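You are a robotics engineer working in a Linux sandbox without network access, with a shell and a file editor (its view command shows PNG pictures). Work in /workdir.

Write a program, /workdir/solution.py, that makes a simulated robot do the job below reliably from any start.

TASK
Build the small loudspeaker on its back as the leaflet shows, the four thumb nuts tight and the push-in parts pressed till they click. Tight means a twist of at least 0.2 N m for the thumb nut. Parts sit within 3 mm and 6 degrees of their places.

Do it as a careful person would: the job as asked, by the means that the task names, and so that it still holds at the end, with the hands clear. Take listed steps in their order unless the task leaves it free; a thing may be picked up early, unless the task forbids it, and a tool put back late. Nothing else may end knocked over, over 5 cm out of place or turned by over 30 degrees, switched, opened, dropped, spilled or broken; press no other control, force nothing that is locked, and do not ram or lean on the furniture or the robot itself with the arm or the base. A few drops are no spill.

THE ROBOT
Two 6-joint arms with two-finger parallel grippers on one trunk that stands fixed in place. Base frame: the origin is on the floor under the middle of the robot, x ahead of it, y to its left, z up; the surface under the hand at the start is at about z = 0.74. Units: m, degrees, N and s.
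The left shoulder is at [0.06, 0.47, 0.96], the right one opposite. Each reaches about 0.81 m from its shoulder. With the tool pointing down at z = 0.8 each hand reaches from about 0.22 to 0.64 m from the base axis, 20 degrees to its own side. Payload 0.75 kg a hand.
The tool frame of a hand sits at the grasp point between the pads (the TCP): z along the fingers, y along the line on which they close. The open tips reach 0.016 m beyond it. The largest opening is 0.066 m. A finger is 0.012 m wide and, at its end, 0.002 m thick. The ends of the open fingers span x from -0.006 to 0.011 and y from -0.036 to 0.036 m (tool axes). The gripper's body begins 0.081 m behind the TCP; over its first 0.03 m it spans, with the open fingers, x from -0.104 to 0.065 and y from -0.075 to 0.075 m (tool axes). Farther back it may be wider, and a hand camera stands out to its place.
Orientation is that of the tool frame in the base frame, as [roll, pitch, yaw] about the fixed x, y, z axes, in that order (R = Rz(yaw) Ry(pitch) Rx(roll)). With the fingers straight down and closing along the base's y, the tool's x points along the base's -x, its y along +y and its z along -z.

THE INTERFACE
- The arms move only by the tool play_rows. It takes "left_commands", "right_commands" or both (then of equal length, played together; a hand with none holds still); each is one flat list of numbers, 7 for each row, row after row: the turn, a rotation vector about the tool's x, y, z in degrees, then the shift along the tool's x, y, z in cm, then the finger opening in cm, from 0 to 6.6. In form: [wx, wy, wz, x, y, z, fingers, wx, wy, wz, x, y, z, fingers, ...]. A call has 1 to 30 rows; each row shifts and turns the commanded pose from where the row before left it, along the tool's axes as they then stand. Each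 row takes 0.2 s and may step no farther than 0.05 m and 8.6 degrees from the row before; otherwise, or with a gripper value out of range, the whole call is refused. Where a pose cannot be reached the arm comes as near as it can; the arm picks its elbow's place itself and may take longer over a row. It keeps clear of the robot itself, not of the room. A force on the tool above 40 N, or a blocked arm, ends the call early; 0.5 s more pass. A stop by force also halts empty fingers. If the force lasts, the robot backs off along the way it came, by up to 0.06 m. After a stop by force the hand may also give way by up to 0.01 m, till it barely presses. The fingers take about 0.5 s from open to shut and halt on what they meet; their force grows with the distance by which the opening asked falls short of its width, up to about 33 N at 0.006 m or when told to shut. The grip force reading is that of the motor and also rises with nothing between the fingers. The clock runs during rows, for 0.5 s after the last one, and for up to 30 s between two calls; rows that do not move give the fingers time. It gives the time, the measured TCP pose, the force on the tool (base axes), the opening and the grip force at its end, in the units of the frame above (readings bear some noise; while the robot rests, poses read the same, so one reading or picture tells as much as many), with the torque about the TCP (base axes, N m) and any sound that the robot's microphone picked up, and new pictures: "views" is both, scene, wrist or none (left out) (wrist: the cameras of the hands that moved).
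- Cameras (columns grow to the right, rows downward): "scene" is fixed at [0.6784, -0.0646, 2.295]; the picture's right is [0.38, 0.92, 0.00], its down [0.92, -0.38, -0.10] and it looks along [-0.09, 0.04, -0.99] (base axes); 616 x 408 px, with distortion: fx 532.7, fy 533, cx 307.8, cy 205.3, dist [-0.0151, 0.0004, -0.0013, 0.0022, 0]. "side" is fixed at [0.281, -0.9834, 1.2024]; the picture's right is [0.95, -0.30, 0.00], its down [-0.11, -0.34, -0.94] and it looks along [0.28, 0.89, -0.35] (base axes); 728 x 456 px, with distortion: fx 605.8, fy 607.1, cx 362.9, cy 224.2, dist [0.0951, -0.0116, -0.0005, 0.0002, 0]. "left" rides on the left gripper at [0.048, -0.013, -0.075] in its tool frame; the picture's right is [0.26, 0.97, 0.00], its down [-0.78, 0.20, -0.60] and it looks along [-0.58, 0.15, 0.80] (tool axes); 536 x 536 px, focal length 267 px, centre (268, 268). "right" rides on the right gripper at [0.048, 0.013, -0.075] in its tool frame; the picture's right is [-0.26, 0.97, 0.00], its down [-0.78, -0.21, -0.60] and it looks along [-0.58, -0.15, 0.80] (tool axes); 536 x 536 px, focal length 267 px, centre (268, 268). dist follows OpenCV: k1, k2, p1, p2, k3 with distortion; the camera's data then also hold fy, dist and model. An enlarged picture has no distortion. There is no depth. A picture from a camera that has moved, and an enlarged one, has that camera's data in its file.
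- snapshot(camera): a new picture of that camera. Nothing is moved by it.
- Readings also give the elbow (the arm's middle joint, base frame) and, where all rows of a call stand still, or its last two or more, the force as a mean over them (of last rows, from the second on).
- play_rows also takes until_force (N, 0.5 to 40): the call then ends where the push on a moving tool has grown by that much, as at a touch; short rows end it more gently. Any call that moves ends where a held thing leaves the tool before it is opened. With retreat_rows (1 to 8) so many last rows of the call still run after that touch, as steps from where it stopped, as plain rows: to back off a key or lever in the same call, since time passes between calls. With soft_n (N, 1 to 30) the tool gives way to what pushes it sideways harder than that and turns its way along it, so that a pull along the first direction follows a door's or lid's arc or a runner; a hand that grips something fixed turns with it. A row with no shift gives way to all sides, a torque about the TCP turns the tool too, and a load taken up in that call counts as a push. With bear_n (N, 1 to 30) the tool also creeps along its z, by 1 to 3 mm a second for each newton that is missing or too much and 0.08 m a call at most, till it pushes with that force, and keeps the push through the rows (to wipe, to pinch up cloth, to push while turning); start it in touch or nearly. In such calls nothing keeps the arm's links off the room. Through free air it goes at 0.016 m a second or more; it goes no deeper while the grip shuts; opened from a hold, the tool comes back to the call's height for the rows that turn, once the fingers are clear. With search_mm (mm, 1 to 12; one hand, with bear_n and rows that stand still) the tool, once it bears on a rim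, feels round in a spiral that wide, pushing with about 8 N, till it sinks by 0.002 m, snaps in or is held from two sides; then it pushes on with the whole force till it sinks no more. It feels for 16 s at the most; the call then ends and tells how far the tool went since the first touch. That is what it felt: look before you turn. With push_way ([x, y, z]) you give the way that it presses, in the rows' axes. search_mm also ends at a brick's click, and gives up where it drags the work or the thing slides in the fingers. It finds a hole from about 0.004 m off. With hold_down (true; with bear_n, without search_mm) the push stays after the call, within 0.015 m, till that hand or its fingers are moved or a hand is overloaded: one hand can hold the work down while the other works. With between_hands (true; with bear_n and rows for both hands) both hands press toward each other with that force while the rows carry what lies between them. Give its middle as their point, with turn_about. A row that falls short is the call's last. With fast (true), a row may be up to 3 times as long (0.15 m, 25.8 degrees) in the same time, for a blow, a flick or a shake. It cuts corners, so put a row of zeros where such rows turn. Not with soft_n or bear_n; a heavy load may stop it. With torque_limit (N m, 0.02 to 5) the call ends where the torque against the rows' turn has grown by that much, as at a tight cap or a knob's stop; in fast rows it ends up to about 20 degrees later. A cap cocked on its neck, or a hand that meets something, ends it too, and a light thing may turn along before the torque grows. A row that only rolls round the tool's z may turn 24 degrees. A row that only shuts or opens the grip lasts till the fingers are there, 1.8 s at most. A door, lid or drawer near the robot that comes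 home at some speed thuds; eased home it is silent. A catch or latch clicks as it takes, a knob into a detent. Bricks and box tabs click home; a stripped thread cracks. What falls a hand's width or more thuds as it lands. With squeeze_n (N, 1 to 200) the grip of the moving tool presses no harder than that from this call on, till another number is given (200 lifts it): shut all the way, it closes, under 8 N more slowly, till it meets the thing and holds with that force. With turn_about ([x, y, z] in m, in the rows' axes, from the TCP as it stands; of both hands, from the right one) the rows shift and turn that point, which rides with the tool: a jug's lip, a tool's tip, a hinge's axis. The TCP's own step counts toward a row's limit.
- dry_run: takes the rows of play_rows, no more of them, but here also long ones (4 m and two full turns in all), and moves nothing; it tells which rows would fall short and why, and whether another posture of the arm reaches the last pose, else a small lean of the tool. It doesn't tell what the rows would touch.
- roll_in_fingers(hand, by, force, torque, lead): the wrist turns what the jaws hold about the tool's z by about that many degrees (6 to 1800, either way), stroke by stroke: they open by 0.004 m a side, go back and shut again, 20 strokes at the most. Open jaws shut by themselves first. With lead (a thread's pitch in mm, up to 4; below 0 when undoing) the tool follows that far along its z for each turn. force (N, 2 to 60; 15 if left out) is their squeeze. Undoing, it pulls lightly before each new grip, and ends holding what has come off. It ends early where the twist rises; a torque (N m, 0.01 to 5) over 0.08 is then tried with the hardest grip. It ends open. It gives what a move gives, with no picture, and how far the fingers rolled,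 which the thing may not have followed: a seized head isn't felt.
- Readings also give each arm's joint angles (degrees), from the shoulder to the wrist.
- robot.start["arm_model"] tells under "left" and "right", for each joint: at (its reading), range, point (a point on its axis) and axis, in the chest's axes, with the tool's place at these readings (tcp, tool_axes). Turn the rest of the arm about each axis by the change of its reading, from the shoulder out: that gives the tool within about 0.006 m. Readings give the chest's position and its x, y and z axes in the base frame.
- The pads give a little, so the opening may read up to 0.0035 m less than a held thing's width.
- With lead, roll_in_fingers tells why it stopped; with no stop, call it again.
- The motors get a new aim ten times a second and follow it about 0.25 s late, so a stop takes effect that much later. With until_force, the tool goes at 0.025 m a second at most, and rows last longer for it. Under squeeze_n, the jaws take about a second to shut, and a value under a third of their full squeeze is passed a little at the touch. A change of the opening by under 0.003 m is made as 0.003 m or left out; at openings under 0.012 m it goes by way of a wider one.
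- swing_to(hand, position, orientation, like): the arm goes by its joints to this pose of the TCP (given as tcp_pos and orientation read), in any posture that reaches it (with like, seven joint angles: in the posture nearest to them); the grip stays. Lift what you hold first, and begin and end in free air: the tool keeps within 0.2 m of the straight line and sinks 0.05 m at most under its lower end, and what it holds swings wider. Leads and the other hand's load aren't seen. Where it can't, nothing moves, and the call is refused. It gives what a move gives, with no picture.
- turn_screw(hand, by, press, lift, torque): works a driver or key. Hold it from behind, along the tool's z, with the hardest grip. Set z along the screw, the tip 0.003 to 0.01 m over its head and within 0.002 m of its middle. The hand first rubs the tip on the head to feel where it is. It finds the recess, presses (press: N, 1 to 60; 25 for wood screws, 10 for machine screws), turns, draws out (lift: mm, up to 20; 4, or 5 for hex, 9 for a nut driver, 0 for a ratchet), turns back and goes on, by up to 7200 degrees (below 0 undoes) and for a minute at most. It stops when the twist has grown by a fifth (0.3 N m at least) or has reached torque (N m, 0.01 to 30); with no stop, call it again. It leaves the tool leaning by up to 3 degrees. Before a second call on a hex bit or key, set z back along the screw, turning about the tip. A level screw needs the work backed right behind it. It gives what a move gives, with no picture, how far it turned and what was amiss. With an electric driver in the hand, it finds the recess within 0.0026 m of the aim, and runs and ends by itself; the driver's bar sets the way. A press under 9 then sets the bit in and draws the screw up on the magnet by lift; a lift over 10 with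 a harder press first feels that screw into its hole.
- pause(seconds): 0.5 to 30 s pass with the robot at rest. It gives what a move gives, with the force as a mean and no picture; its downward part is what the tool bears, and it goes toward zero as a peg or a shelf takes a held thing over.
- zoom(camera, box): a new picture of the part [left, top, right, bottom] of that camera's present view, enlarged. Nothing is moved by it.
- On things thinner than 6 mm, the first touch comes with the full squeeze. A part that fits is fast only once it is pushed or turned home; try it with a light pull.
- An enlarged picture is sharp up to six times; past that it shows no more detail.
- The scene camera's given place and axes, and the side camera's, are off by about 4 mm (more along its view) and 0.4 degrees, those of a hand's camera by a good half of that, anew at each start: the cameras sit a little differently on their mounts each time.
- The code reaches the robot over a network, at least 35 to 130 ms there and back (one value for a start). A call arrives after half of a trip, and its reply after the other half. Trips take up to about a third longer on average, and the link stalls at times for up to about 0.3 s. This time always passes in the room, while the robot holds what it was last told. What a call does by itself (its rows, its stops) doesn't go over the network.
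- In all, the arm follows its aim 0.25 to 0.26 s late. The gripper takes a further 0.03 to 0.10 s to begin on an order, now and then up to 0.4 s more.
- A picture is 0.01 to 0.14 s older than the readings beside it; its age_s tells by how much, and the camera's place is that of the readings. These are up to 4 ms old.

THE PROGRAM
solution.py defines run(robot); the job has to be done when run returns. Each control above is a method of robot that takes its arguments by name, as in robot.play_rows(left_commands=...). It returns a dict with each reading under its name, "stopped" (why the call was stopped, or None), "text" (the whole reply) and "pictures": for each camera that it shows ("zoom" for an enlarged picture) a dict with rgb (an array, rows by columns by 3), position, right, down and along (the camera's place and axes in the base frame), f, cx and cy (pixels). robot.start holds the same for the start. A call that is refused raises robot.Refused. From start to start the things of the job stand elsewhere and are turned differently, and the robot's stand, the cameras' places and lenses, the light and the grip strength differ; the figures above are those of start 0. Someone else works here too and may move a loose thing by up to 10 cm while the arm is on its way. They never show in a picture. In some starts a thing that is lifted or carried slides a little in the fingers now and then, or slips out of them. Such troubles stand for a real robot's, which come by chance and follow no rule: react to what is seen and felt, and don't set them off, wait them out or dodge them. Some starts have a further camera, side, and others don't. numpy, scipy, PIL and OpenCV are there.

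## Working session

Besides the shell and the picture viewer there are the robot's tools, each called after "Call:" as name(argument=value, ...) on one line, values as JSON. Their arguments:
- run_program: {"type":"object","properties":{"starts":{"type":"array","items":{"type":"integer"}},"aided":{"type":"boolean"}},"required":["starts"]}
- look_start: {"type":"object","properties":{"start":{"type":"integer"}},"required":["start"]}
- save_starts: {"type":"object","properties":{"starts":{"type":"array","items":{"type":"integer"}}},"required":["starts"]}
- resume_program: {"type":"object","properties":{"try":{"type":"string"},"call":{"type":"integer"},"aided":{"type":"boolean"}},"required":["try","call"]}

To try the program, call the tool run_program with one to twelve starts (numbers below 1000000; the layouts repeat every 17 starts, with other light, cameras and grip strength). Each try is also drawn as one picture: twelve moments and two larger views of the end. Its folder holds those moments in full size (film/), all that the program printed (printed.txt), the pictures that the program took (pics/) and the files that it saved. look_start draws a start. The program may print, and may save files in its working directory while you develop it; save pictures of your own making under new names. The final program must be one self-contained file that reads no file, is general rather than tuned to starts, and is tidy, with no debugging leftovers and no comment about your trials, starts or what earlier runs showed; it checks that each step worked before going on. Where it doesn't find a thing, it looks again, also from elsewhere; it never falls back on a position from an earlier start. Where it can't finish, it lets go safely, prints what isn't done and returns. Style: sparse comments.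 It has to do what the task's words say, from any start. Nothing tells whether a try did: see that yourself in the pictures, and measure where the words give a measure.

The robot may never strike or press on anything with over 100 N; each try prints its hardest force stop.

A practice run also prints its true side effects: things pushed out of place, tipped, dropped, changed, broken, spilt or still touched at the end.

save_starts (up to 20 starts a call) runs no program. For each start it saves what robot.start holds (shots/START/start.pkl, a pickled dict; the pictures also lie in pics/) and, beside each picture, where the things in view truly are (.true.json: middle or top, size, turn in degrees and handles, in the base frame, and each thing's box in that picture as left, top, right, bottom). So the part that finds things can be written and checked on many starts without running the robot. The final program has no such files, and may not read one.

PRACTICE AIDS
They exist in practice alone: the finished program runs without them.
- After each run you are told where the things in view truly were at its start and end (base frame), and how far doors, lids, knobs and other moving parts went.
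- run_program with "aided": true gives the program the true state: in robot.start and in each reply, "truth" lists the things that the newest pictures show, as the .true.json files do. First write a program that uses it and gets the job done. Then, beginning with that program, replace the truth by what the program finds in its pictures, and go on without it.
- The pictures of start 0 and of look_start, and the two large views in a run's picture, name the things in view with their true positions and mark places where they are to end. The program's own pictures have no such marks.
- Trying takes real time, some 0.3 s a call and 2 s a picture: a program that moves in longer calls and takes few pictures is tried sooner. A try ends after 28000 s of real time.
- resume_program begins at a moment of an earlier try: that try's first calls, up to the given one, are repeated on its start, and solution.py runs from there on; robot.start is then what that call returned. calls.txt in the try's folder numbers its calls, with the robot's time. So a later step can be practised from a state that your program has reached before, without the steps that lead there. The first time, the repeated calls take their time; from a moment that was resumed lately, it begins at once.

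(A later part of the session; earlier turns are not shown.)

```bash
cd /workdir && ls && wc -l src/*.py
```

```text
build.py
crop.py
dev.py
dev_models.py
ed.py
lg.sh
lib0.py
mont.py
p1.py
p2.py
p3.py
p4.py
p5.py
p6.py
p7.py
pics
runs
shots
showfits.py
sim_plan.py
smoke.py
solution.py
src
src_old1
src_old2
src_old3
src_old4
src_old5
src_old6
src_old7
src_old8
src_old9
start0
t1.py
t10.py
t11.py
t12.py
t13.py
t2.py
t20.py
t21.py
t22.py
t23.py
t24.py
t25.py
t26.py
t27.py
t28.py
t3.py
t30.py
t31.py
t32.py
t33.py
t34.py
t35.py
t36.py
t37.py
t38.py
t39.py
t4.py
t40.py
t41.py
t42.py
t43.py
t44.py
t45.py
t46.py
t47.py
t48.py
t49.py
t5.py
t50.py
t51.py
t52.py
t53.py
t54.py
t55.py
t56.py
t57.py
t58.py
t59.py
t6.py
t60.py
t61.py
t62.py
t63.py
t64.py
t65.py
t66.py
t67.py
t68.py
t69.py
t7.py
t70.py
t71.py
t8.py
t9.py
t_survey.py
tr.sh
x0.py
x1.py
x2.py
x3.py
x4.py
x5.py
x6.py
x7.py
x8.py
xd.py
xs.py
   113 src/a_geom.py
   111 src/b_shape.py
   197 src/c_parts.py
   183 src/d_view.py
    33 src/e_kin.py
   289 src/f_arm.py
   313 src/g_plan.py
   218 src/h_survey.py
   660 src/j_job.py
    76 src/z_debug.py
  2193 total
```

```bash
cd /workdir && cat src/e_kin.py src/f_arm.py
```

```text
# ---------------------------------------------------------------- arm kinematics

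SHOULDER = {"left": np.array([0.06, 0.47, 0.96]), "right": np.array([0.06, -0.47, 0.96])}
UPPER, FORE, WRIST = np.array([0.06, 0.0, 0.3]), 0.3, 0.1997
AXES = (EZ, EY, EY, EX, EY, EX)
HAND_AXES = np.array([[0.0, 0, 1], [0, 1, 0], [-1, 0, 0]])
LIMITS = np.radians([[-150, -60, -60, -100, 10, -166], [150, 69.4, 70, 100, 120, 166]])


def forward(side, q):
    """Tool pose and its Jacobian for joint angles q (the elbow reads 0 at a right angle)."""
    p, R, points, axes = SHOULDER[side], np.eye(3), [], []
    for angle, axis, link in zip(q, AXES, (0 * EX, UPPER, FORE * EX, 0 * EX, WRIST * EX, 0 * EX)):
        points.append(p)
        axes.append(R @ axis)
        R = R @ turn(axis * angle)
        p = p + R @ link
    return pose(p, R @ HAND_AXES), np.c_[np.cross(axes, p - np.array(points)), axes].T


def inverse(side, T):
    """Joint angles for a tool pose, with the arm stretched toward it if it is too far."""
    w = T[:3, 3] - WRIST * T[:3, 2] - SHOULDER[side]
    upper, far = norm(UPPER), norm(w)
    lift = np.arccos(np.clip((upper ** 2 + far ** 2 - FORE ** 2) / (2 * upper * far), -1, 1))
    bend = np.arccos(np.clip((far ** 2 - upper ** 2 - FORE ** 2) / (2 * upper * FORE), -1, 1))
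    slope = np.arctan2(w[2], norm(w[:2])) + lift
    heading, shoulder = bearing(w), np.arctan2(UPPER[2], UPPER[0]) - slope
    M = (turn(EZ * heading) @ turn(EY * (bend - slope))).T @ T[:3, :3] @ HAND_AXES.T
    return np.array([heading, shoulder, bend - slope - shoulder, np.arctan2(M[1, 0], -M[2, 0]),
                     np.arccos(np.clip(M[0, 0], -1, 1)), np.arctan2(M[0, 1], M[0, 2])])



# ---------------------------------------------------------------- moving the arms

STILL = [0] * 6


class Arm:
    """One arm. Its methods take and give true poses; the errors of its readings are in offsets and mount."""

    # Every descent starts with the joints set off like this, so that their friction always acts the same way.
    PRELOAD = np.radians([0.6, 0, -2.2, 1.2, 2.2, 1.5])
    # How far the command leads the joints while they rise or the wrist rolls; the shoulder's is per metre of reach.
    RISING, ROLLING = np.radians([0, -5.6, -0.7, 0, 0.25, 0]), np.radians([0, -3.3, -0.55, 0, 0.1, 0])
    GIVE = np.radians([0, 0.42, 0.4, 0, 0.8, 0])  # of each joint, per N m

    def __init__(self, robot, side, sounds):
        self.robot, self.side, self.shoulder, self.sounds = robot, side, SHOULDER[side], sounds
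        self.opening, self.parked, self.snags = 0.066, False, 0
        self.load = self.lost = self.hold = self.taken = self.grasp = self.origin = None
        self.hear(robot.start)
        self.command = self.reading
        self.mount = inv(self.reading) @ camera_pose(robot.start["pictures"][side])
        self.stated_mount = self.mount  #D
        self.offsets, self.lead = np.zeros(6), np.radians([-0.1, -0.3, 0.1, -0.1, -0.3, -0.2])

    def hear(self, reply):
        """Takes in a reply; tells whether the call ended early."""
        turned = Rotation.from_euler("xyz", reply[self.side + "_orientation"], degrees=True)
        self.reading = pose(reply[self.side + "_tcp_pos"], turned.as_matrix())
        self.gap, self.twist = reply[self.side + "_finger_gap"], -reply[self.side + "_ft_torque"][2]
        self.sounds += re.findall("click|snap|pop", " ".join(re.findall("heard.*", reply["text"].lower())))
        log_call(self, reply)  #D
        stopped = bool(reply["stopped"]) or "now the measured one" in reply["text"]
        if stopped:
            self.command = self.reading
        if self.load and self.opening == 0 and self.gap < self.grasp.grip.width - 0.009:
            self.load, self.lost = None, self.load
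            self.lost.pose = self.pose @ self.hold
            raise Trouble(f"the {self.lost.kind} slipped out of the fingers")
        return stopped

    @property
    def pose(self):
        return forward(self.side, inverse(self.side, self.reading) + self.offsets)[0]

    @property
    def weight(self):
        return WEIGHT.get(self.load.kind, 0) if self.load else 0

    def joints(self, T):
        return inverse(self.side, T) - self.offsets

    def sag(self, q):
        return self.GIVE * forward(self.side, q)[1][2] * self.weight

    def radius(self, p):
        return np.linalg.norm((p - self.shoulder)[..., :2], axis=-1)

    def strain(self, T, weight=0):
        """How awkward a tool pose is for this arm; infinite where it is out of range."""
        q = self.joints(T)
        if (q < LIMITS[0]).any() or (q > LIMITS[1]).any() or self.radius(T[:3, 3] - WRIST * T[:3, 2]) < 0.25:
            return np.inf
        q = q / DEG
        stretch = (min(0, q[2] + 35) / 35) ** 2 + weight * (min(0, q[2] + 25) / 60) ** 2
        wrist = max(0, 16 - q[4]) / 6 + (q[3] / 90) ** 2 + (max(0, abs(q[5]) - 110) / 100) ** 2
        return stretch + max(0, q[1] - 67.5) + wrist

    def drawn_in(self, T):
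        """The pose itself, or one nearer to the shoulder where it is too far."""
        w = T[:3, 3] - WRIST * T[:3, 2] - self.shoulder
        excess = norm(w[:2]) - np.sqrt((0.596 - 0.002 * self.weight) ** 2 - w[2] ** 2)
        return shifted(T, -level(bearing(w)) * max(excess, 0))

    def rows_to(self, goal, step):
        spin, shift = turn_of(self.command[:3, :3].T @ goal[:3, :3]), goal[:3, 3] - self.command[:3, 3]
        n = int(max(norm(shift) / step, norm(spin) / min(8 * DEG, 5 * step))) + 1
        rows = [[*spin / n / DEG, *shift / n * 100 @ self.command[:3, :3] @ turn(spin * k / n)] for k in range(n)]
        self.command = goal
        return rows

    def pace(self):
        """The longest row: far out and under load, the drag of faster joints reads as a large force."""
        return 0.006 if self.weight and self.radius(self.command[:3, 3]) > 0.62 else 0.05

    def play(self, *legs):
        """Moves the commanded pose through legs of (pose, metres a row)."""
        rows = [row for goal, step in legs for row in self.rows_to(goal, min(step, self.pace()))]
        for first in range(0, len(rows), 30):
            if self.send(rows[first:first + 30]):
                raise Stopped(f"the {self.side} arm was stopped")

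    def send(self, rows, **options):
        flat = [float(x) for row in rows for x in (*row, self.opening * 100)]
        return self.hear(self.robot.play_rows(**{self.side + "_commands": flat}, **options))

    def set_fingers(self, opening, squeeze=200):
        self.opening = float(np.clip(opening, 0, 0.066))
        self.send([STILL], squeeze_n=squeeze)

    def aim(self, T, lead=None):
        """The command that brings the tool to a pose, by default at the end of a descent."""
        q = self.joints(T)
        lead = self.lead if lead is None else lead * (1, self.radius(T[:3, 3]), 1, 1, 1, 1)
        return forward(self.side, q + lead + self.sag(q))[0]

    def swing(self, T, lead=np.zeros(6)):
        """Goes to a pose by the joints; slowly where the robot refuses that or stops on the way."""
        goal, height, self.parked = self.aim(T, lead), max(self.pose[2, 3], T[2, 3]), False
        try:
            if self.swing_joints(goal):
                log("SWING STOPPED")  #D
                self.rise(height - self.pose[2, 3])
                self.creep(goal)
                self.swing_joints(goal)
        except self.robot.Refused:
            log("REFUSED", (inverse(self.side, self.command) / DEG).round(0), (inverse(self.side, goal) / DEG).round(0), self.command[:3, 3], goal[:3, 3])  #D
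            self.creep(goal)
        log("swing", *mmdeg(offset(self.pose, T)), "lead", lead[1] / DEG, "r", self.radius(T[:3, 3]))  #D

    def swing_joints(self, goal):
        sign = -1 if self.side == "left" else 1
        like = np.insert(inverse(self.side, goal) / DEG * (sign, 1, 1, sign, 1, sign) + (0, 0, 90, 0, 0, 0), 2, 0)
        angles = Rotation.from_matrix(goal[:3, :3]).as_euler("xyz", degrees=True)
        reply = self.robot.swing_to(hand=self.side, position=goal[:3, 3].tolist(), orientation=angles.tolist(),
                                    like=like.tolist())
        self.command = goal
        return self.hear(reply)

    def creep(self, goal):
        way = np.linspace(inverse(self.side, self.command), inverse(self.side, goal), 9)
        self.play(*((forward(self.side, q)[0], 0.02) for q in way[1:]))

    def rise(self, height):
        """Lifts the tool straight up; the first leg only takes up the joints' friction."""
        if height > 0.002:
            here, step = self.pose, 0.012 if self.weight else 0.02
            top = self.drawn_in(shifted(here, EZ * (height + 0.003)))
            self.play((self.aim(here, self.RISING), 0.03), (self.aim(top, self.RISING), step))
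            missing = top[2, 3] - self.pose[2, 3]
            log("rise", *mmdeg(offset(self.pose, top)))  #D
            if missing > 0.007:
                self.play((self.drawn_in(shifted(self.command, EZ * missing)), step))

    def unstretch(self):
        """Slides a heavy load inward where the arm is too far out to lift it."""
        here = self.pose
        excess = max(self.radius(here[:3, 3]) - 0.68 + 0.007 * self.weight, 0.03 * (self.joints(here)[2] < -47 * DEG))
        if self.weight and excess > 0.005:
            inward = -level(bearing(here[:3, 3] - self.shoulder))
            self.play((self.aim(shifted(here, inward * excess), self.RISING / 2), 0.004))

    def descend(self, T, run=0.015, learning=0.8):
        """Comes down to a pose from above, and learns by how much the joints trail."""
        goal, height = self.aim(T), run + 0.09 * self.radius(T[:3, 3]) ** 2 + 0.003 * self.weight
        top = forward(self.side, inverse(self.side, self.drawn_in(shifted(goal, EZ * height))) + self.PRELOAD)[0]
        self.play((top, 0.03), (shifted(goal, EZ * 0.014), 0.012), (goal, 0.006))
        miss, q = offset(self.pose, T), inverse(self.side, self.reading)
        trail = np.clip(inverse(self.side, self.command) - q - self.sag(q), -3 * DEG, 3 * DEG)
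        self.lead = self.lead + learning * (trail - self.lead)
        log("descend miss", *mmdeg(miss), "lead", (self.lead / DEG).round(1))  #D
        return miss

    def pressing(self):
        """The way in which the command has to go for the soft arm to press straight down."""
        return unit(-EZ - 0.28 * level(bearing(self.reading[:3, 3] - self.shoulder)))

    def lower(self, depth, beyond=0.0):
        """Goes straight down toward a touch, and then presses."""
        low = shifted(self.command, -EZ * max(depth, 0))
        try:
            self.play((low, 0.004), (shifted(low, self.pressing() * beyond), 0.004))
        except Stopped:
            self.swing(self.pose)

    def wiggle(self, size, twist):
        """Swivels the hand from the wrist in a widening spiral, turning it to and fro as well."""
        middle, wrist = self.command, pose(-EZ * WRIST)
        swivels = [np.array([size / WRIST * np.cos(k), size / WRIST * np.sin(k), twist * np.sin(0.62 * k)])
                   * (0.4 + 0.6 * k / 20) for k in range(21)]
        self.play(*((middle @ wrist @ pose(R=turn(v)) @ inv(wrist), 0.03) for v in swivels), (middle, 0.03))

    def bear(self, force, rows):
        """Presses with a force, then lets the push off."""
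        way = self.pressing()
        self.command = shifted(self.reading, way * force * 0.0015)
        self.send([STILL] * rows, bear_n=force, push_way=(way @ self.reading[:3, :3]).tolist())
        self.swing(self.pose)

    @property
    def wrist_angle(self):
        return inverse(self.side, self.reading)[5] / DEG

    def roll(self, angle, step, start=None, about=0.0, **options):
        """Turns the last joint to this angle, about a line between the pads; tells whether the twist ended it."""
        rows = [STILL] + ([] if start is None else self.rows_to(start, 0.04))
        by, axis = angle - inverse(self.side, self.command)[5] / DEG, pose(EX * about)
        n = min(int(max(abs(by) / step, abs(by * DEG * about) / 0.0015)) + 1, 30 - len(rows))
        self.command = self.command @ axis @ flat_pose(0, 0, 0, by * DEG) @ inv(axis)
        return self.send(rows + [[0, 0, by / n, 0, 0, 0]] * n, turn_about=[float(about), 0, 0], **options)

    def upright_at(self, point, angle, about=0.0):
        """The tool pointing down, with its last joint at this angle and the line between its pads through a point."""
        R = turn(EZ * (bearing(point - self.shoulder) - angle * DEG - self.offsets[5])) @ DOWN
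        return pose(point - R[:, 0] * about, R)

    def look(self):
        view = View(self.robot.snapshot(camera=self.side)["pictures"][self.side])
        self.place_view(view)
        return view

    def place_view(self, view):
        view.arm, view.camera, view.fingers = self, self.pose @ self.mount, [(fingers_shape(self.gap), self.pose)]


class Calibration:
    """A Kalman filter over both arms' joint offsets and camera mounts, the scene camera and the work."""

    SLOTS = {"left": (slice(0, 6), slice(6, 12)), "right": (slice(12, 18), slice(18, 24))}
    SCENE, WORK = slice(24, 30), slice(30, 36)

    def __init__(self, arms):
        self.arms, self.scene, self.work = arms, np.zeros(6), np.eye(4)
        arm = [np.diag(np.square(np.radians([1.5, 1, 1, 3, 1.5, 3]))), spread(2, 2, 2.5, 0.25, 0.25, 0.25)]
        self.cov = block_diag(*arm, *arm, spread(4, 4, 8, 0.4, 0.4, 0.4), spread(0, 0, 0.3, 0.05, 0.05, 0))

    def loosen(self, shift, twist):
        self.cov[self.WORK, self.WORK] += spread(shift, shift, 0, 0, 0, twist)

    def sensitivity(self, view, point):
        """How a thing at this point seems to move in a view with each of the errors."""
        H, from_camera = np.zeros((6, len(self.cov))), carry(point - view.camera[:3, 3])
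        if view.arm is None:
            H[:, self.SCENE] = -from_camera
        else:
            tool, J = forward(view.arm.side, inverse(view.arm.side, view.arm.pose))
            joints, mount = self.SLOTS[view.arm.side]
            H[:, joints], H[:, mount] = -carry(point - tool[:3, 3]) @ J, -from_camera @ both(tool[:3, :3])
        return H

    def doubt(self, view, point):
        H = self.sensitivity(view, point)
        return H @ self.cov @ H.T

    def learn(self, view, fit, T, H, S):
        """Corrects the errors by the fit of a thing that was expected at T; gives its pose in the corrected view."""
        gain = self.cov @ H.T
        change = gain @ np.linalg.solve(S, offset(fit.pose, T))
        self.cov += np.diag((0.04 * change) ** 2) - gain @ np.linalg.solve(np.eye(6) + fit.info @ S, fit.info) @ gain.T
        self.cov = (self.cov + self.cov.T) / 2
        seen = inv(view.camera) @ fit.pose
        for arm in self.arms:
            joints, mount = self.SLOTS[arm.side]
            arm.offsets, arm.mount = arm.offsets + change[joints], nudged(arm.mount, change[mount])
        self.scene, self.work = self.scene + change[self.SCENE], nudged(self.work, change[self.WORK])
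        if view.arm is None:
            view.camera = nudged(view.camera, change[self.SCENE])
        else:
            view.arm.place_view(view)
            log("offsets", view.arm.side, (view.arm.offsets / DEG).round(1), mmdeg(offset(view.arm.mount, view.arm.stated_mount))[0])  #D
        return view.camera @ seen

    def see_work(self, view, shape, others, doubts, least):
        """Seeks the work ever farther (mm, degrees) from where it was; a far fit has to be clearly the better one."""
        H = self.sensitivity(view, self.work[:3, 3])
        H[:, self.WORK] = np.eye(6)
        sag = 0.6 * view.arm.weight if view.arm else 0
        S, best = H @ self.cov @ H.T + spread(0.8, 0.8, 0.8 + sag, 0.25, 0.25, 0.25), None
        for shift, twist in doubts:
            if least < 0.82:
                loose = spread(shift, shift, 0, 0, 0, twist)
                fit = view.find(shape, self.work, S + loose, others)
                best = (fit, loose) if fit.quality > least else best
                least = max(least, 0.6, fit.quality + 0.1)
        if best is not None:
            self.cov[self.WORK, self.WORK] += best[1]
            return self.learn(view, best[0], self.work, H, S + best[1])

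    def see_fingers(self, views):
        """Finds the camera's mount by the fingers, which alone are dark in all of these views."""
        view, arm = views[-1], views[-1].arm
        view.rgb, view.fingers = np.max([other.rgb for other in views], axis=0), []
        H = self.sensitivity(view, arm.pose[:3, 3])
        H[:, self.SLOTS[arm.side][0]] = 0
        S = H @ self.cov @ H.T + spread(0.3, 0.2, 0.3, 0.05, 0.05, 0.05)
        fit = view.find(fingers_shape(arm.gap, False), arm.pose, S, (), 0.95)
        if fit.quality > 0.85:
            self.learn(view, fit, arm.pose, H, S)
```

```bash
cd /workdir && cat src/g_plan.py
```

```text
# ---------------------------------------------------------------- planning

ROOM = np.array([[0.21, -0.52], [0.68, 0.56]])
CELL = 0.004
TILTS = np.radians([0, -10, 10, -20, 20, -28, 28, -35, 35, -41, 41, -47, 47, -52, 52])
REGRASP = 1.6
GYRATION = 0.085  # the mean lever of the table's friction on the cabinet


class Grasp:
    """An arm, a grip, and the tool's pose in the part's frame before and after the fingers shut."""

    def __init__(self, arm, grip, taking, tool, tilt, cost):
        self.arm, self.grip, self.taking, self.tool, self.tilt, self.cost = arm, grip, taking, tool, tilt, cost


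def cheapest(options, surcharge, tries=400, slack=0.0):
    """Of (cost, option) pairs the best, or one within slack of it, with a surcharge that is slow to work out."""
    best = (np.inf, None)
    for cost, option in sorted(options, key=lambda o: o[0])[:tries]:
        if cost + slack >= best[0]:
            break
        best = min(best, (cost + surcharge(option), option), key=lambda o: o[0])
    return best


def glide(start, goal, share):
    """The cabinet's pose on its way over the table, clear of the robot's stand."""
    step = offset(goal, start) * share
    T = nudged(start, step * (1, 1, 0, 0, 0, 1))
    return shifted(T, EX * max(0, STAND[0] + 0.02 - apply(T, CLOUDS["cabinet"])[:, 0].min()))


def rests(part, grasps):
    """How a part may be set down at the origin: as it lies, or turned up by a quarter at the most."""
    R = part.pose[:3, :3]
    ups = [EZ] if part.upright else [EZ, R[2]]
    if part.inverted:
        sides = [-unit(g.tool[:3, 2] * (1, 1, 0)) for g in grasps if abs(g.tilt) > 33 * DEG]
        ups = np.unique(np.round([-EZ, *sides], 3), axis=0)
    turned = [pose(R=turn_onto(R @ up, EZ) @ R) for up in ups]
    return [shifted(T, EZ * (TABLE - apply(T, part.cloud)[:, 2].min())) for T in turned]


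def cramped(cabinet):
    """Whether the cabinet is so near the robot's stand that the baffle might come down on that."""
    return cabinet.footprint[:, 0].min() < STAND[0] + 0.003


class Bench:
    """What lies where, and how the hands can get at it."""

    def __init__(self, arms):
        self.arms, self.parts, self.reserved = arms, [], []
        self.clutter, self.unseen = np.zeros((0, 2)), None

    def of_kind(self, kind):
        return [p for p in self.parts if p.kind == kind]

    def loose(self, kind=None):
        return [p for p in self.parts if not p.fitted and p.kind != "cabinet" and kind in (None, p.kind)]

    def missing(self, kind):
        return max(0, STOCK[kind][0] - len(self.of_kind(kind)))

    def others(self, view, *skip):
        """The bodies that may hide the first of these parts."""
        box = view.project(apply(skip[0].pose, skip[0].cloud))[0]
        seen = [(p, view.project(apply(p.pose, p.cloud))[0]) for p in self.parts if p not in skip]
        return [(p.shape, p.pose) for p, uv in seen if ((uv.min(0) < box.max(0)) & (uv.max(0) > box.min(0))).all()]

    def clearance(self, X, skip):
        room = [0.06, np.maximum(X[:, 0] - STAND[0], X[:, 2] - STAND[1]).min()]
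        for part in self.parts:
            near = X[np.linalg.norm(X - part.place, axis=1) < np.linalg.norm(part.cloud, axis=1).max() + 0.06]
            if part not in skip and len(near):
                room.append(part.shape.distance(apply(inv(part.pose), near)))
        return min(room)

    def crowding(self, T, opening, skip, least=0.002):
        X = apply(T, hand_cloud(opening))
        room = min(self.clearance(X, skip), X[:len(BODY), 2].min() - TABLE - 0.006)
        cost = (max(0, 0.016 - room) / 0.01) ** 2 + (max(0, 0.007 - room) / 0.003) ** 2
        return np.inf if room < least else cost + max(0, X[:, 1].max() - 0.61) * 30

    def grasps(self, part, arms):
        """All grasps within the arms' range, with a cost that leaves out how crowded they are."""
        found, axis, lying = [], part.pose[:3, 2], not (part.upright or part.inverted)
        up, across = EZ if lying else axis * np.sign(axis[2]), unit(np.cross(EZ, axis))
        floor = TABLE if part.seat is None else apply(part.pose, part.cloud)[:, 2].min() + 0.001
        for grip in GRIPS[part.kind] if part.upright else GRIPS_LYING.get(part.kind, ()):
            if lying:
                lines = [np.cross(across, EZ) if grip.heading == AXIAL else across]
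            else:
                headings = {None: range(0, 180, 15), AXIAL: []}.get(grip.heading, [grip.heading])
                lines = [part.pose[:3, :3] @ level(a * DEG) for a in headings]
            point = apply(part.pose, grip.point)
            for line, sign, tilt in itertools.product(lines, (-1, 1), TILTS[np.abs(TILTS) <= grip.lean]):
                y, z = sign * line, turn(line * tilt) @ -up
                R = np.c_[np.cross(y, z), y, z]
                T = pose(point - R @ PAD, R)
                T = shifted(T, EZ * max(0, floor + 0.002 - apply(T, FINGER_CLOUD)[:, 2].min()))
                for arm, twist in itertools.product(arms, grip.skews):
                    for short in (0, grip.short) if abs(tilt) > 40 * DEG else (0,):
                        tool = shifted(T, -short * level(bearing(z)))
                        taking = pose(point, turn(EZ * twist)) @ shifted(tool, -point)
                        cost = arm.strain(taking, WEIGHT.get(part.kind, 0)) + abs(tilt) + grip.penalty + 3 * abs(twist)
                        if cost < np.inf:
                            found.append(Grasp(arm, grip, inv(part.pose) @ taking, inv(part.pose) @ tool, tilt,
                                               cost + 2.5 * (short > 0)))
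        return found

    def grasp_crowding(self, part, grasp, least):
        return self.crowding(part.pose @ grasp.taking, grasp.grip.opening, [part], least)

    def varied_grasps(self, part):
        """The best few grasps for each arm and tilt."""
        every, chosen = sorted(self.grasps(part, self.arms), key=lambda g: g.cost), []
        for arm, tilt in itertools.product(self.arms, set(np.abs(TILTS))):
            nested = part.seat is not None and tilt == 0  # the fingertips may have to touch what it has fallen on
            free = []
            for k, grasp in enumerate(g for g in every if g.arm is arm and abs(g.tilt) == tilt):
                if k >= (96 if nested else 24) and len(free) > 3:
                    break
                grasp.cost += self.grasp_crowding(part, grasp, -0.008 if nested else 0.002)
                free += [grasp] * bool(grasp.cost < np.inf)
            chosen += sorted(free, key=lambda g: g.cost)[:4]
        return chosen

    def seat_for(self, part, grasp, work, seat):
        """The cost of seating a part with this grasp, and its pose in the cabinet's frame."""
        def options():
            yaws = np.arange(0, 360, 15) if part.round else (0, 180) if part.kind == "block" else (0,)
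            if part.kind == "nut":
                yaws = [grasp.arm.joints(work @ pose(seat) @ grasp.tool)[5] / DEG + STROKE - 5]
            for yaw in yaws:
                S = pose(seat, turn(EZ * yaw * DEG))
                T = work @ S @ grasp.tool
                outward = (S @ grasp.tool)[:2, 0] @ seat[:2] / 0.1
                high = shifted(T, EZ * (FIRST_TOUCH[part.kind] * MM - seat[2] + 0.008))
                yield grasp.arm.strain(high) + 0.4 * (1.3 - outward), S

        skip, opening = [part, *self.of_kind("baffle")], grasp.grip.opening
        return cheapest(options(), lambda S: min(2, 0.3 * self.crowding(work @ S @ grasp.tool, opening, skip)))

    def direct(self, part, work, seat):
        """A grasp with which an arm can both take the part and seat it, or None; less choosy after each move."""
        if not part.upright:
            return None
        least, lean = 0.002 if part.visited or part.seat is not None else 0.006, 0.4 * (len(part.visited) > 2)
        grasps = self.grasps(part, self.fitters(part.kind, work, seat))
        options = [(g.cost, g) for g in grasps if g.grip.penalty == 0 and abs(g.tilt) <= lean * (part.kind == "baffle")]
        return cheapest(options,
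                        lambda g: self.grasp_crowding(part, g, least) + self.seat_for(part, g, work, seat)[0])[1]

    def fitters(self, kind, work, seat):
        reach = {arm: arm.radius(apply(work, seat + GRIPS[kind][0].point)) for arm in self.arms}
        return [arm for arm in self.arms if reach[arm] < max(0.578, min(reach.values()) + 1e-6)]

    def free_room(self, skip):
        """Gives a function that tells how far points on the table are from the nearest thing but these."""
        def cells(p):
            return np.round((p[..., :2] - ROOM[0] + 0.1) / CELL).astype(np.int32)

        free = np.ones(cells(ROOM[1] + 0.1)[::-1], np.uint8)
        for part in self.parts:
            if part not in skip:
                corners = cells(part.footprint)
                cv2.fillConvexPoly(free, corners, 0)
                cv2.polylines(free, [corners], True, 0, 9 if part.kind == "cabinet" else 1)
        at = cells(self.clutter)
        at = at[((at >= 0) & (at < free.shape[::-1])).all(1)]
        free[at[:, 1], at[:, 0]] = 0
        if self.unseen is not None and skip[0].kind != "baffle":
            cv2.fillConvexPoly(free, cells(self.unseen), 0)
        for area in self.reserved:
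            cv2.fillConvexPoly(free, cells(area), 0)
            cv2.polylines(free, [cells(area)], True, 0, 9)
        distance = cv2.distanceTransform(free, cv2.DIST_L2, 5) * CELL

        def room(p):
            at = np.clip(cells(p), 0, np.array(free.shape[::-1]) - 1)
            inside = ((p[..., :2] > ROOM[0]) & (p[..., :2] < ROOM[1])).all(-1)
            return distance[at[..., 1], at[..., 0]] * inside

        return room

    def work_left(self, p, axis, fitters):
        """How much more handling a part needs that rests at p with its axis pointing this way."""
        def fetch(r):
            near = (np.clip(r - 0.51, 0, None) / 0.07) ** 2 + (np.clip(0.33 - r, 0, None) / 0.05) ** 2
            return np.where(r < 0.565, near, REGRASP * (1 + (r > 0.67)) + 6 * (r - 0.5))

        if axis[2] > 0.9:
            return np.min([fetch(arm.radius(p)) for arm in fitters], axis=0)
        standing_up = [fetch(arm.radius(p + 0.17 * axis)) + 0.5 * REGRASP * (arm not in fitters)
                       + (unit((arm.shoulder - p)[..., :2]) @ axis[:2]) ** 2 for arm in self.arms]
        return REGRASP * (1 + 2 * (axis[2] < -0.7)) + np.min(standing_up, axis=0)

    def relay(self, part, fitters):
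        """A grasp and a resting pose on the table from which the part is easier to fit; None if there is none.

        The baffle may be given a place that has to be cleared first.
        """
        movable = [p for p in self.loose() if part.kind == "baffle" and p is not part]
        grasps, room, bare = self.varied_grasps(part), self.free_room([part]), self.free_room([part, *movable])
        spots = np.array([(x, y, 0) for x in np.arange(0.23, 0.66, 0.015) for y in np.arange(-0.5, 0.55, 0.015)])
        options, now = [], self.work_left(part.place, part.pose[:3, 2], fitters)
        for rest, yaw in itertools.product(rests(part, grasps), np.radians(np.arange(0, 360, 20))):
            rest = flat_pose(0, 0, 0, yaw) @ rest
            rim = outline_of(apply(rest, part.cloud))
            rim = np.vstack([rim * k + np.roll(rim, 1, axis=0) * (1 - k) for k in np.arange(0, 1, 0.06)])
            footprint = np.unique(np.round(np.vstack([rim * k for k in (1, 0.7, 0.4, 0.1)]) / CELL), axis=0) * CELL
            gap = room(spots[:, None, :2] + footprint).min(1)
            half = part.cloud[:, :2].max(0) + 0.016
            covered = sum((np.abs((p.place - spots) @ rest[:3, :2]) < half + p.cloud[:, :2].max()).all(1)
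                          for p in movable) * (gap <= 0.012)
            if movable:
                gap = np.where(covered, bare(spots[:, None, :2] + footprint).min(1), gap)
            left = self.work_left(spots, rest[:3, 2], fitters)
            tried = sum(np.linalg.norm((spots - p)[:, :2], axis=1) < 0.04 for p in part.visited)
            cost = (np.where(gap > 0.012, (np.clip(0.045 - gap, 0, None) / 0.03) ** 2, np.inf)
                    + REGRASP * covered + tried + left + 1.5 * (left > REGRASP) + 5 * (left > max(now - 1, 0.8))
                    + np.linalg.norm((spots - part.place)[:, :2], axis=1))
            for grasp in grasps:
                T = rest @ grasp.tool
                wrist = spots + T[:3, 3] - WRIST * T[:3, 2] - grasp.arm.shoulder
                far = np.linalg.norm(wrist, axis=1)
                total = cost + np.where((far < 0.594) & (far > 0.3), (np.clip(far - 0.56, 0, None) / 0.05) ** 2, np.inf)
                level_fingers = abs(T[2, 1]) < 0.1 or not part.inverted
                if T[2, 2] < -0.55 and level_fingers and apply(T, BODY)[:, 2].min() > TABLE + 0.006:
                    for k in np.argsort(total)[:24:3]:
                        options.append((total[k] + grasp.cost, (grasp, shifted(rest, spots[k]))))

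        def next_grasp(rest):
            moved = Part(part.kind, rest)
            if moved.upright:
                last = self.work_left(moved.place, EZ, fitters) < REGRASP
                arms = fitters if last else self.arms
                useful = [g for g in self.grasps(moved, arms) if g.grip.penalty == last * g.tilt == 0]
            else:
                steepness = 0.83 if moved.inverted else -0.55
                useful = [g for g in self.grasps(moved, self.arms) if g.tool[2, 2] < steepness]
            crowding = cheapest([(g.cost, g) for g in useful],
                                lambda g: self.crowding(rest @ g.taking, g.grip.opening, [part]), 12)[0]
            return min(3, 0.3 * crowding)

        def surcharge(option):
            grasp, rest = option
            cost = grasp.arm.strain(rest @ grasp.tool, WEIGHT.get(part.kind, 0))
            if cost < np.inf:
                cost += self.crowding(rest @ grasp.tool, grasp.grip.opening, [part])
            if cost < np.inf:
                key = rest.round(3).tobytes()
                onward[key] = onward[key] if key in onward else next_grasp(rest)
                cost += onward[key]
            return cost

        onward = {}
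        return cheapest(options, surcharge, 1500, 0.35)[1]

    def site(self, cabinet, inertia):
        """Where the cabinet should stand so that the hands reach all its seats from straight above."""
        def reach_cost(arm, p):
            r = arm.radius(p)
            return np.inf if r > 0.572 else (max(0, r - 0.53) / 0.05) ** 2

        owners = {kind: [min(self.arms, key=lambda arm: arm.radius(p.place)) for p in self.loose(kind)]
                  for kind in GRIPS}

        def fitting_cost(T):
            total = 0
            for kind, seat in SEATS:
                handover = 5 * REGRASP if kind == "baffle" else REGRASP
                point = apply(T, np.array(seat) * MM + GRIPS[kind][0].point)
                total += min(reach_cost(arm, point) + handover * np.mean([o is not arm for o in owners[kind]] or [0])
                             for arm in self.arms)
            return total

        staying = 30 * max(0, cabinet.place[0] - STAND[0] - 0.11) + 20 * cramped(cabinet) - inertia
        options = [(fitting_cost(cabinet.pose) + staying, cabinet.pose)]
        for yaw, y in itertools.product(np.radians([90, 270]), np.arange(-0.2, 0.2, 0.01)):
            T = flat_pose(0, y, TABLE, yaw)
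            T = shifted(T, EX * (STAND[0] + 0.025 - apply(T, cabinet.cloud)[:, 0].min()))
            options.append((fitting_cost(T) + 1.5 * abs(offset(T, cabinet.pose)[5]), T))

        def surcharge(T):
            return sum(10 if p.kind == "baffle" else 0.7 * REGRASP for p in self.in_the_way(self.swept(cabinet, T)))

        return cheapest(options, surcharge)[1]

    def swept(self, cabinet, goal):
        way = [apply(glide(cabinet.pose, goal, k), cabinet.cloud) for k in np.linspace(0, 1, 7)]
        return outline_of(np.vstack([*way, apply(goal, cabinet.cloud * (1.09, 1.15, 1))]))

    def in_the_way(self, area):
        return [part for part in self.loose()
                if max(cv2.pointPolygonTest(area, p.tolist(), True) for p in part.footprint) > -0.012]

    def haul(self, cabinet, goal):
        """The grasp on a wall that takes the cabinet farthest toward its site, and the poses on that way."""
        way = [glide(cabinet.pose, goal, k) for k in np.linspace(0, 1, 11)]
        (dx, dy, *_, angle), options = offset(goal, cabinet.pose), []
        for grasp in self.grasps(cabinet, self.arms):
            strains = list(itertools.takewhile(np.isfinite, (grasp.arm.strain(T @ grasp.tool) for T in way)))
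            x, y, _ = way[5][:3, :3] @ grasp.grip.point
            wrench = abs(GYRATION ** 2 * angle - x * dy + y * dx) / norm([dx, dy, GYRATION * angle])
            if len(strains) > 1:
                cost = grasp.cost + 1.5 * max(strains) + 0.6 * (len(way) - len(strains)) + 6 * wrench
                options.append((cost, (grasp, way[:len(strains)])))
        return cheapest(options, lambda o: max(self.crowding(T @ o[0].tool, 0.03, [cabinet]) for T in o[1][::2]))[1]
```

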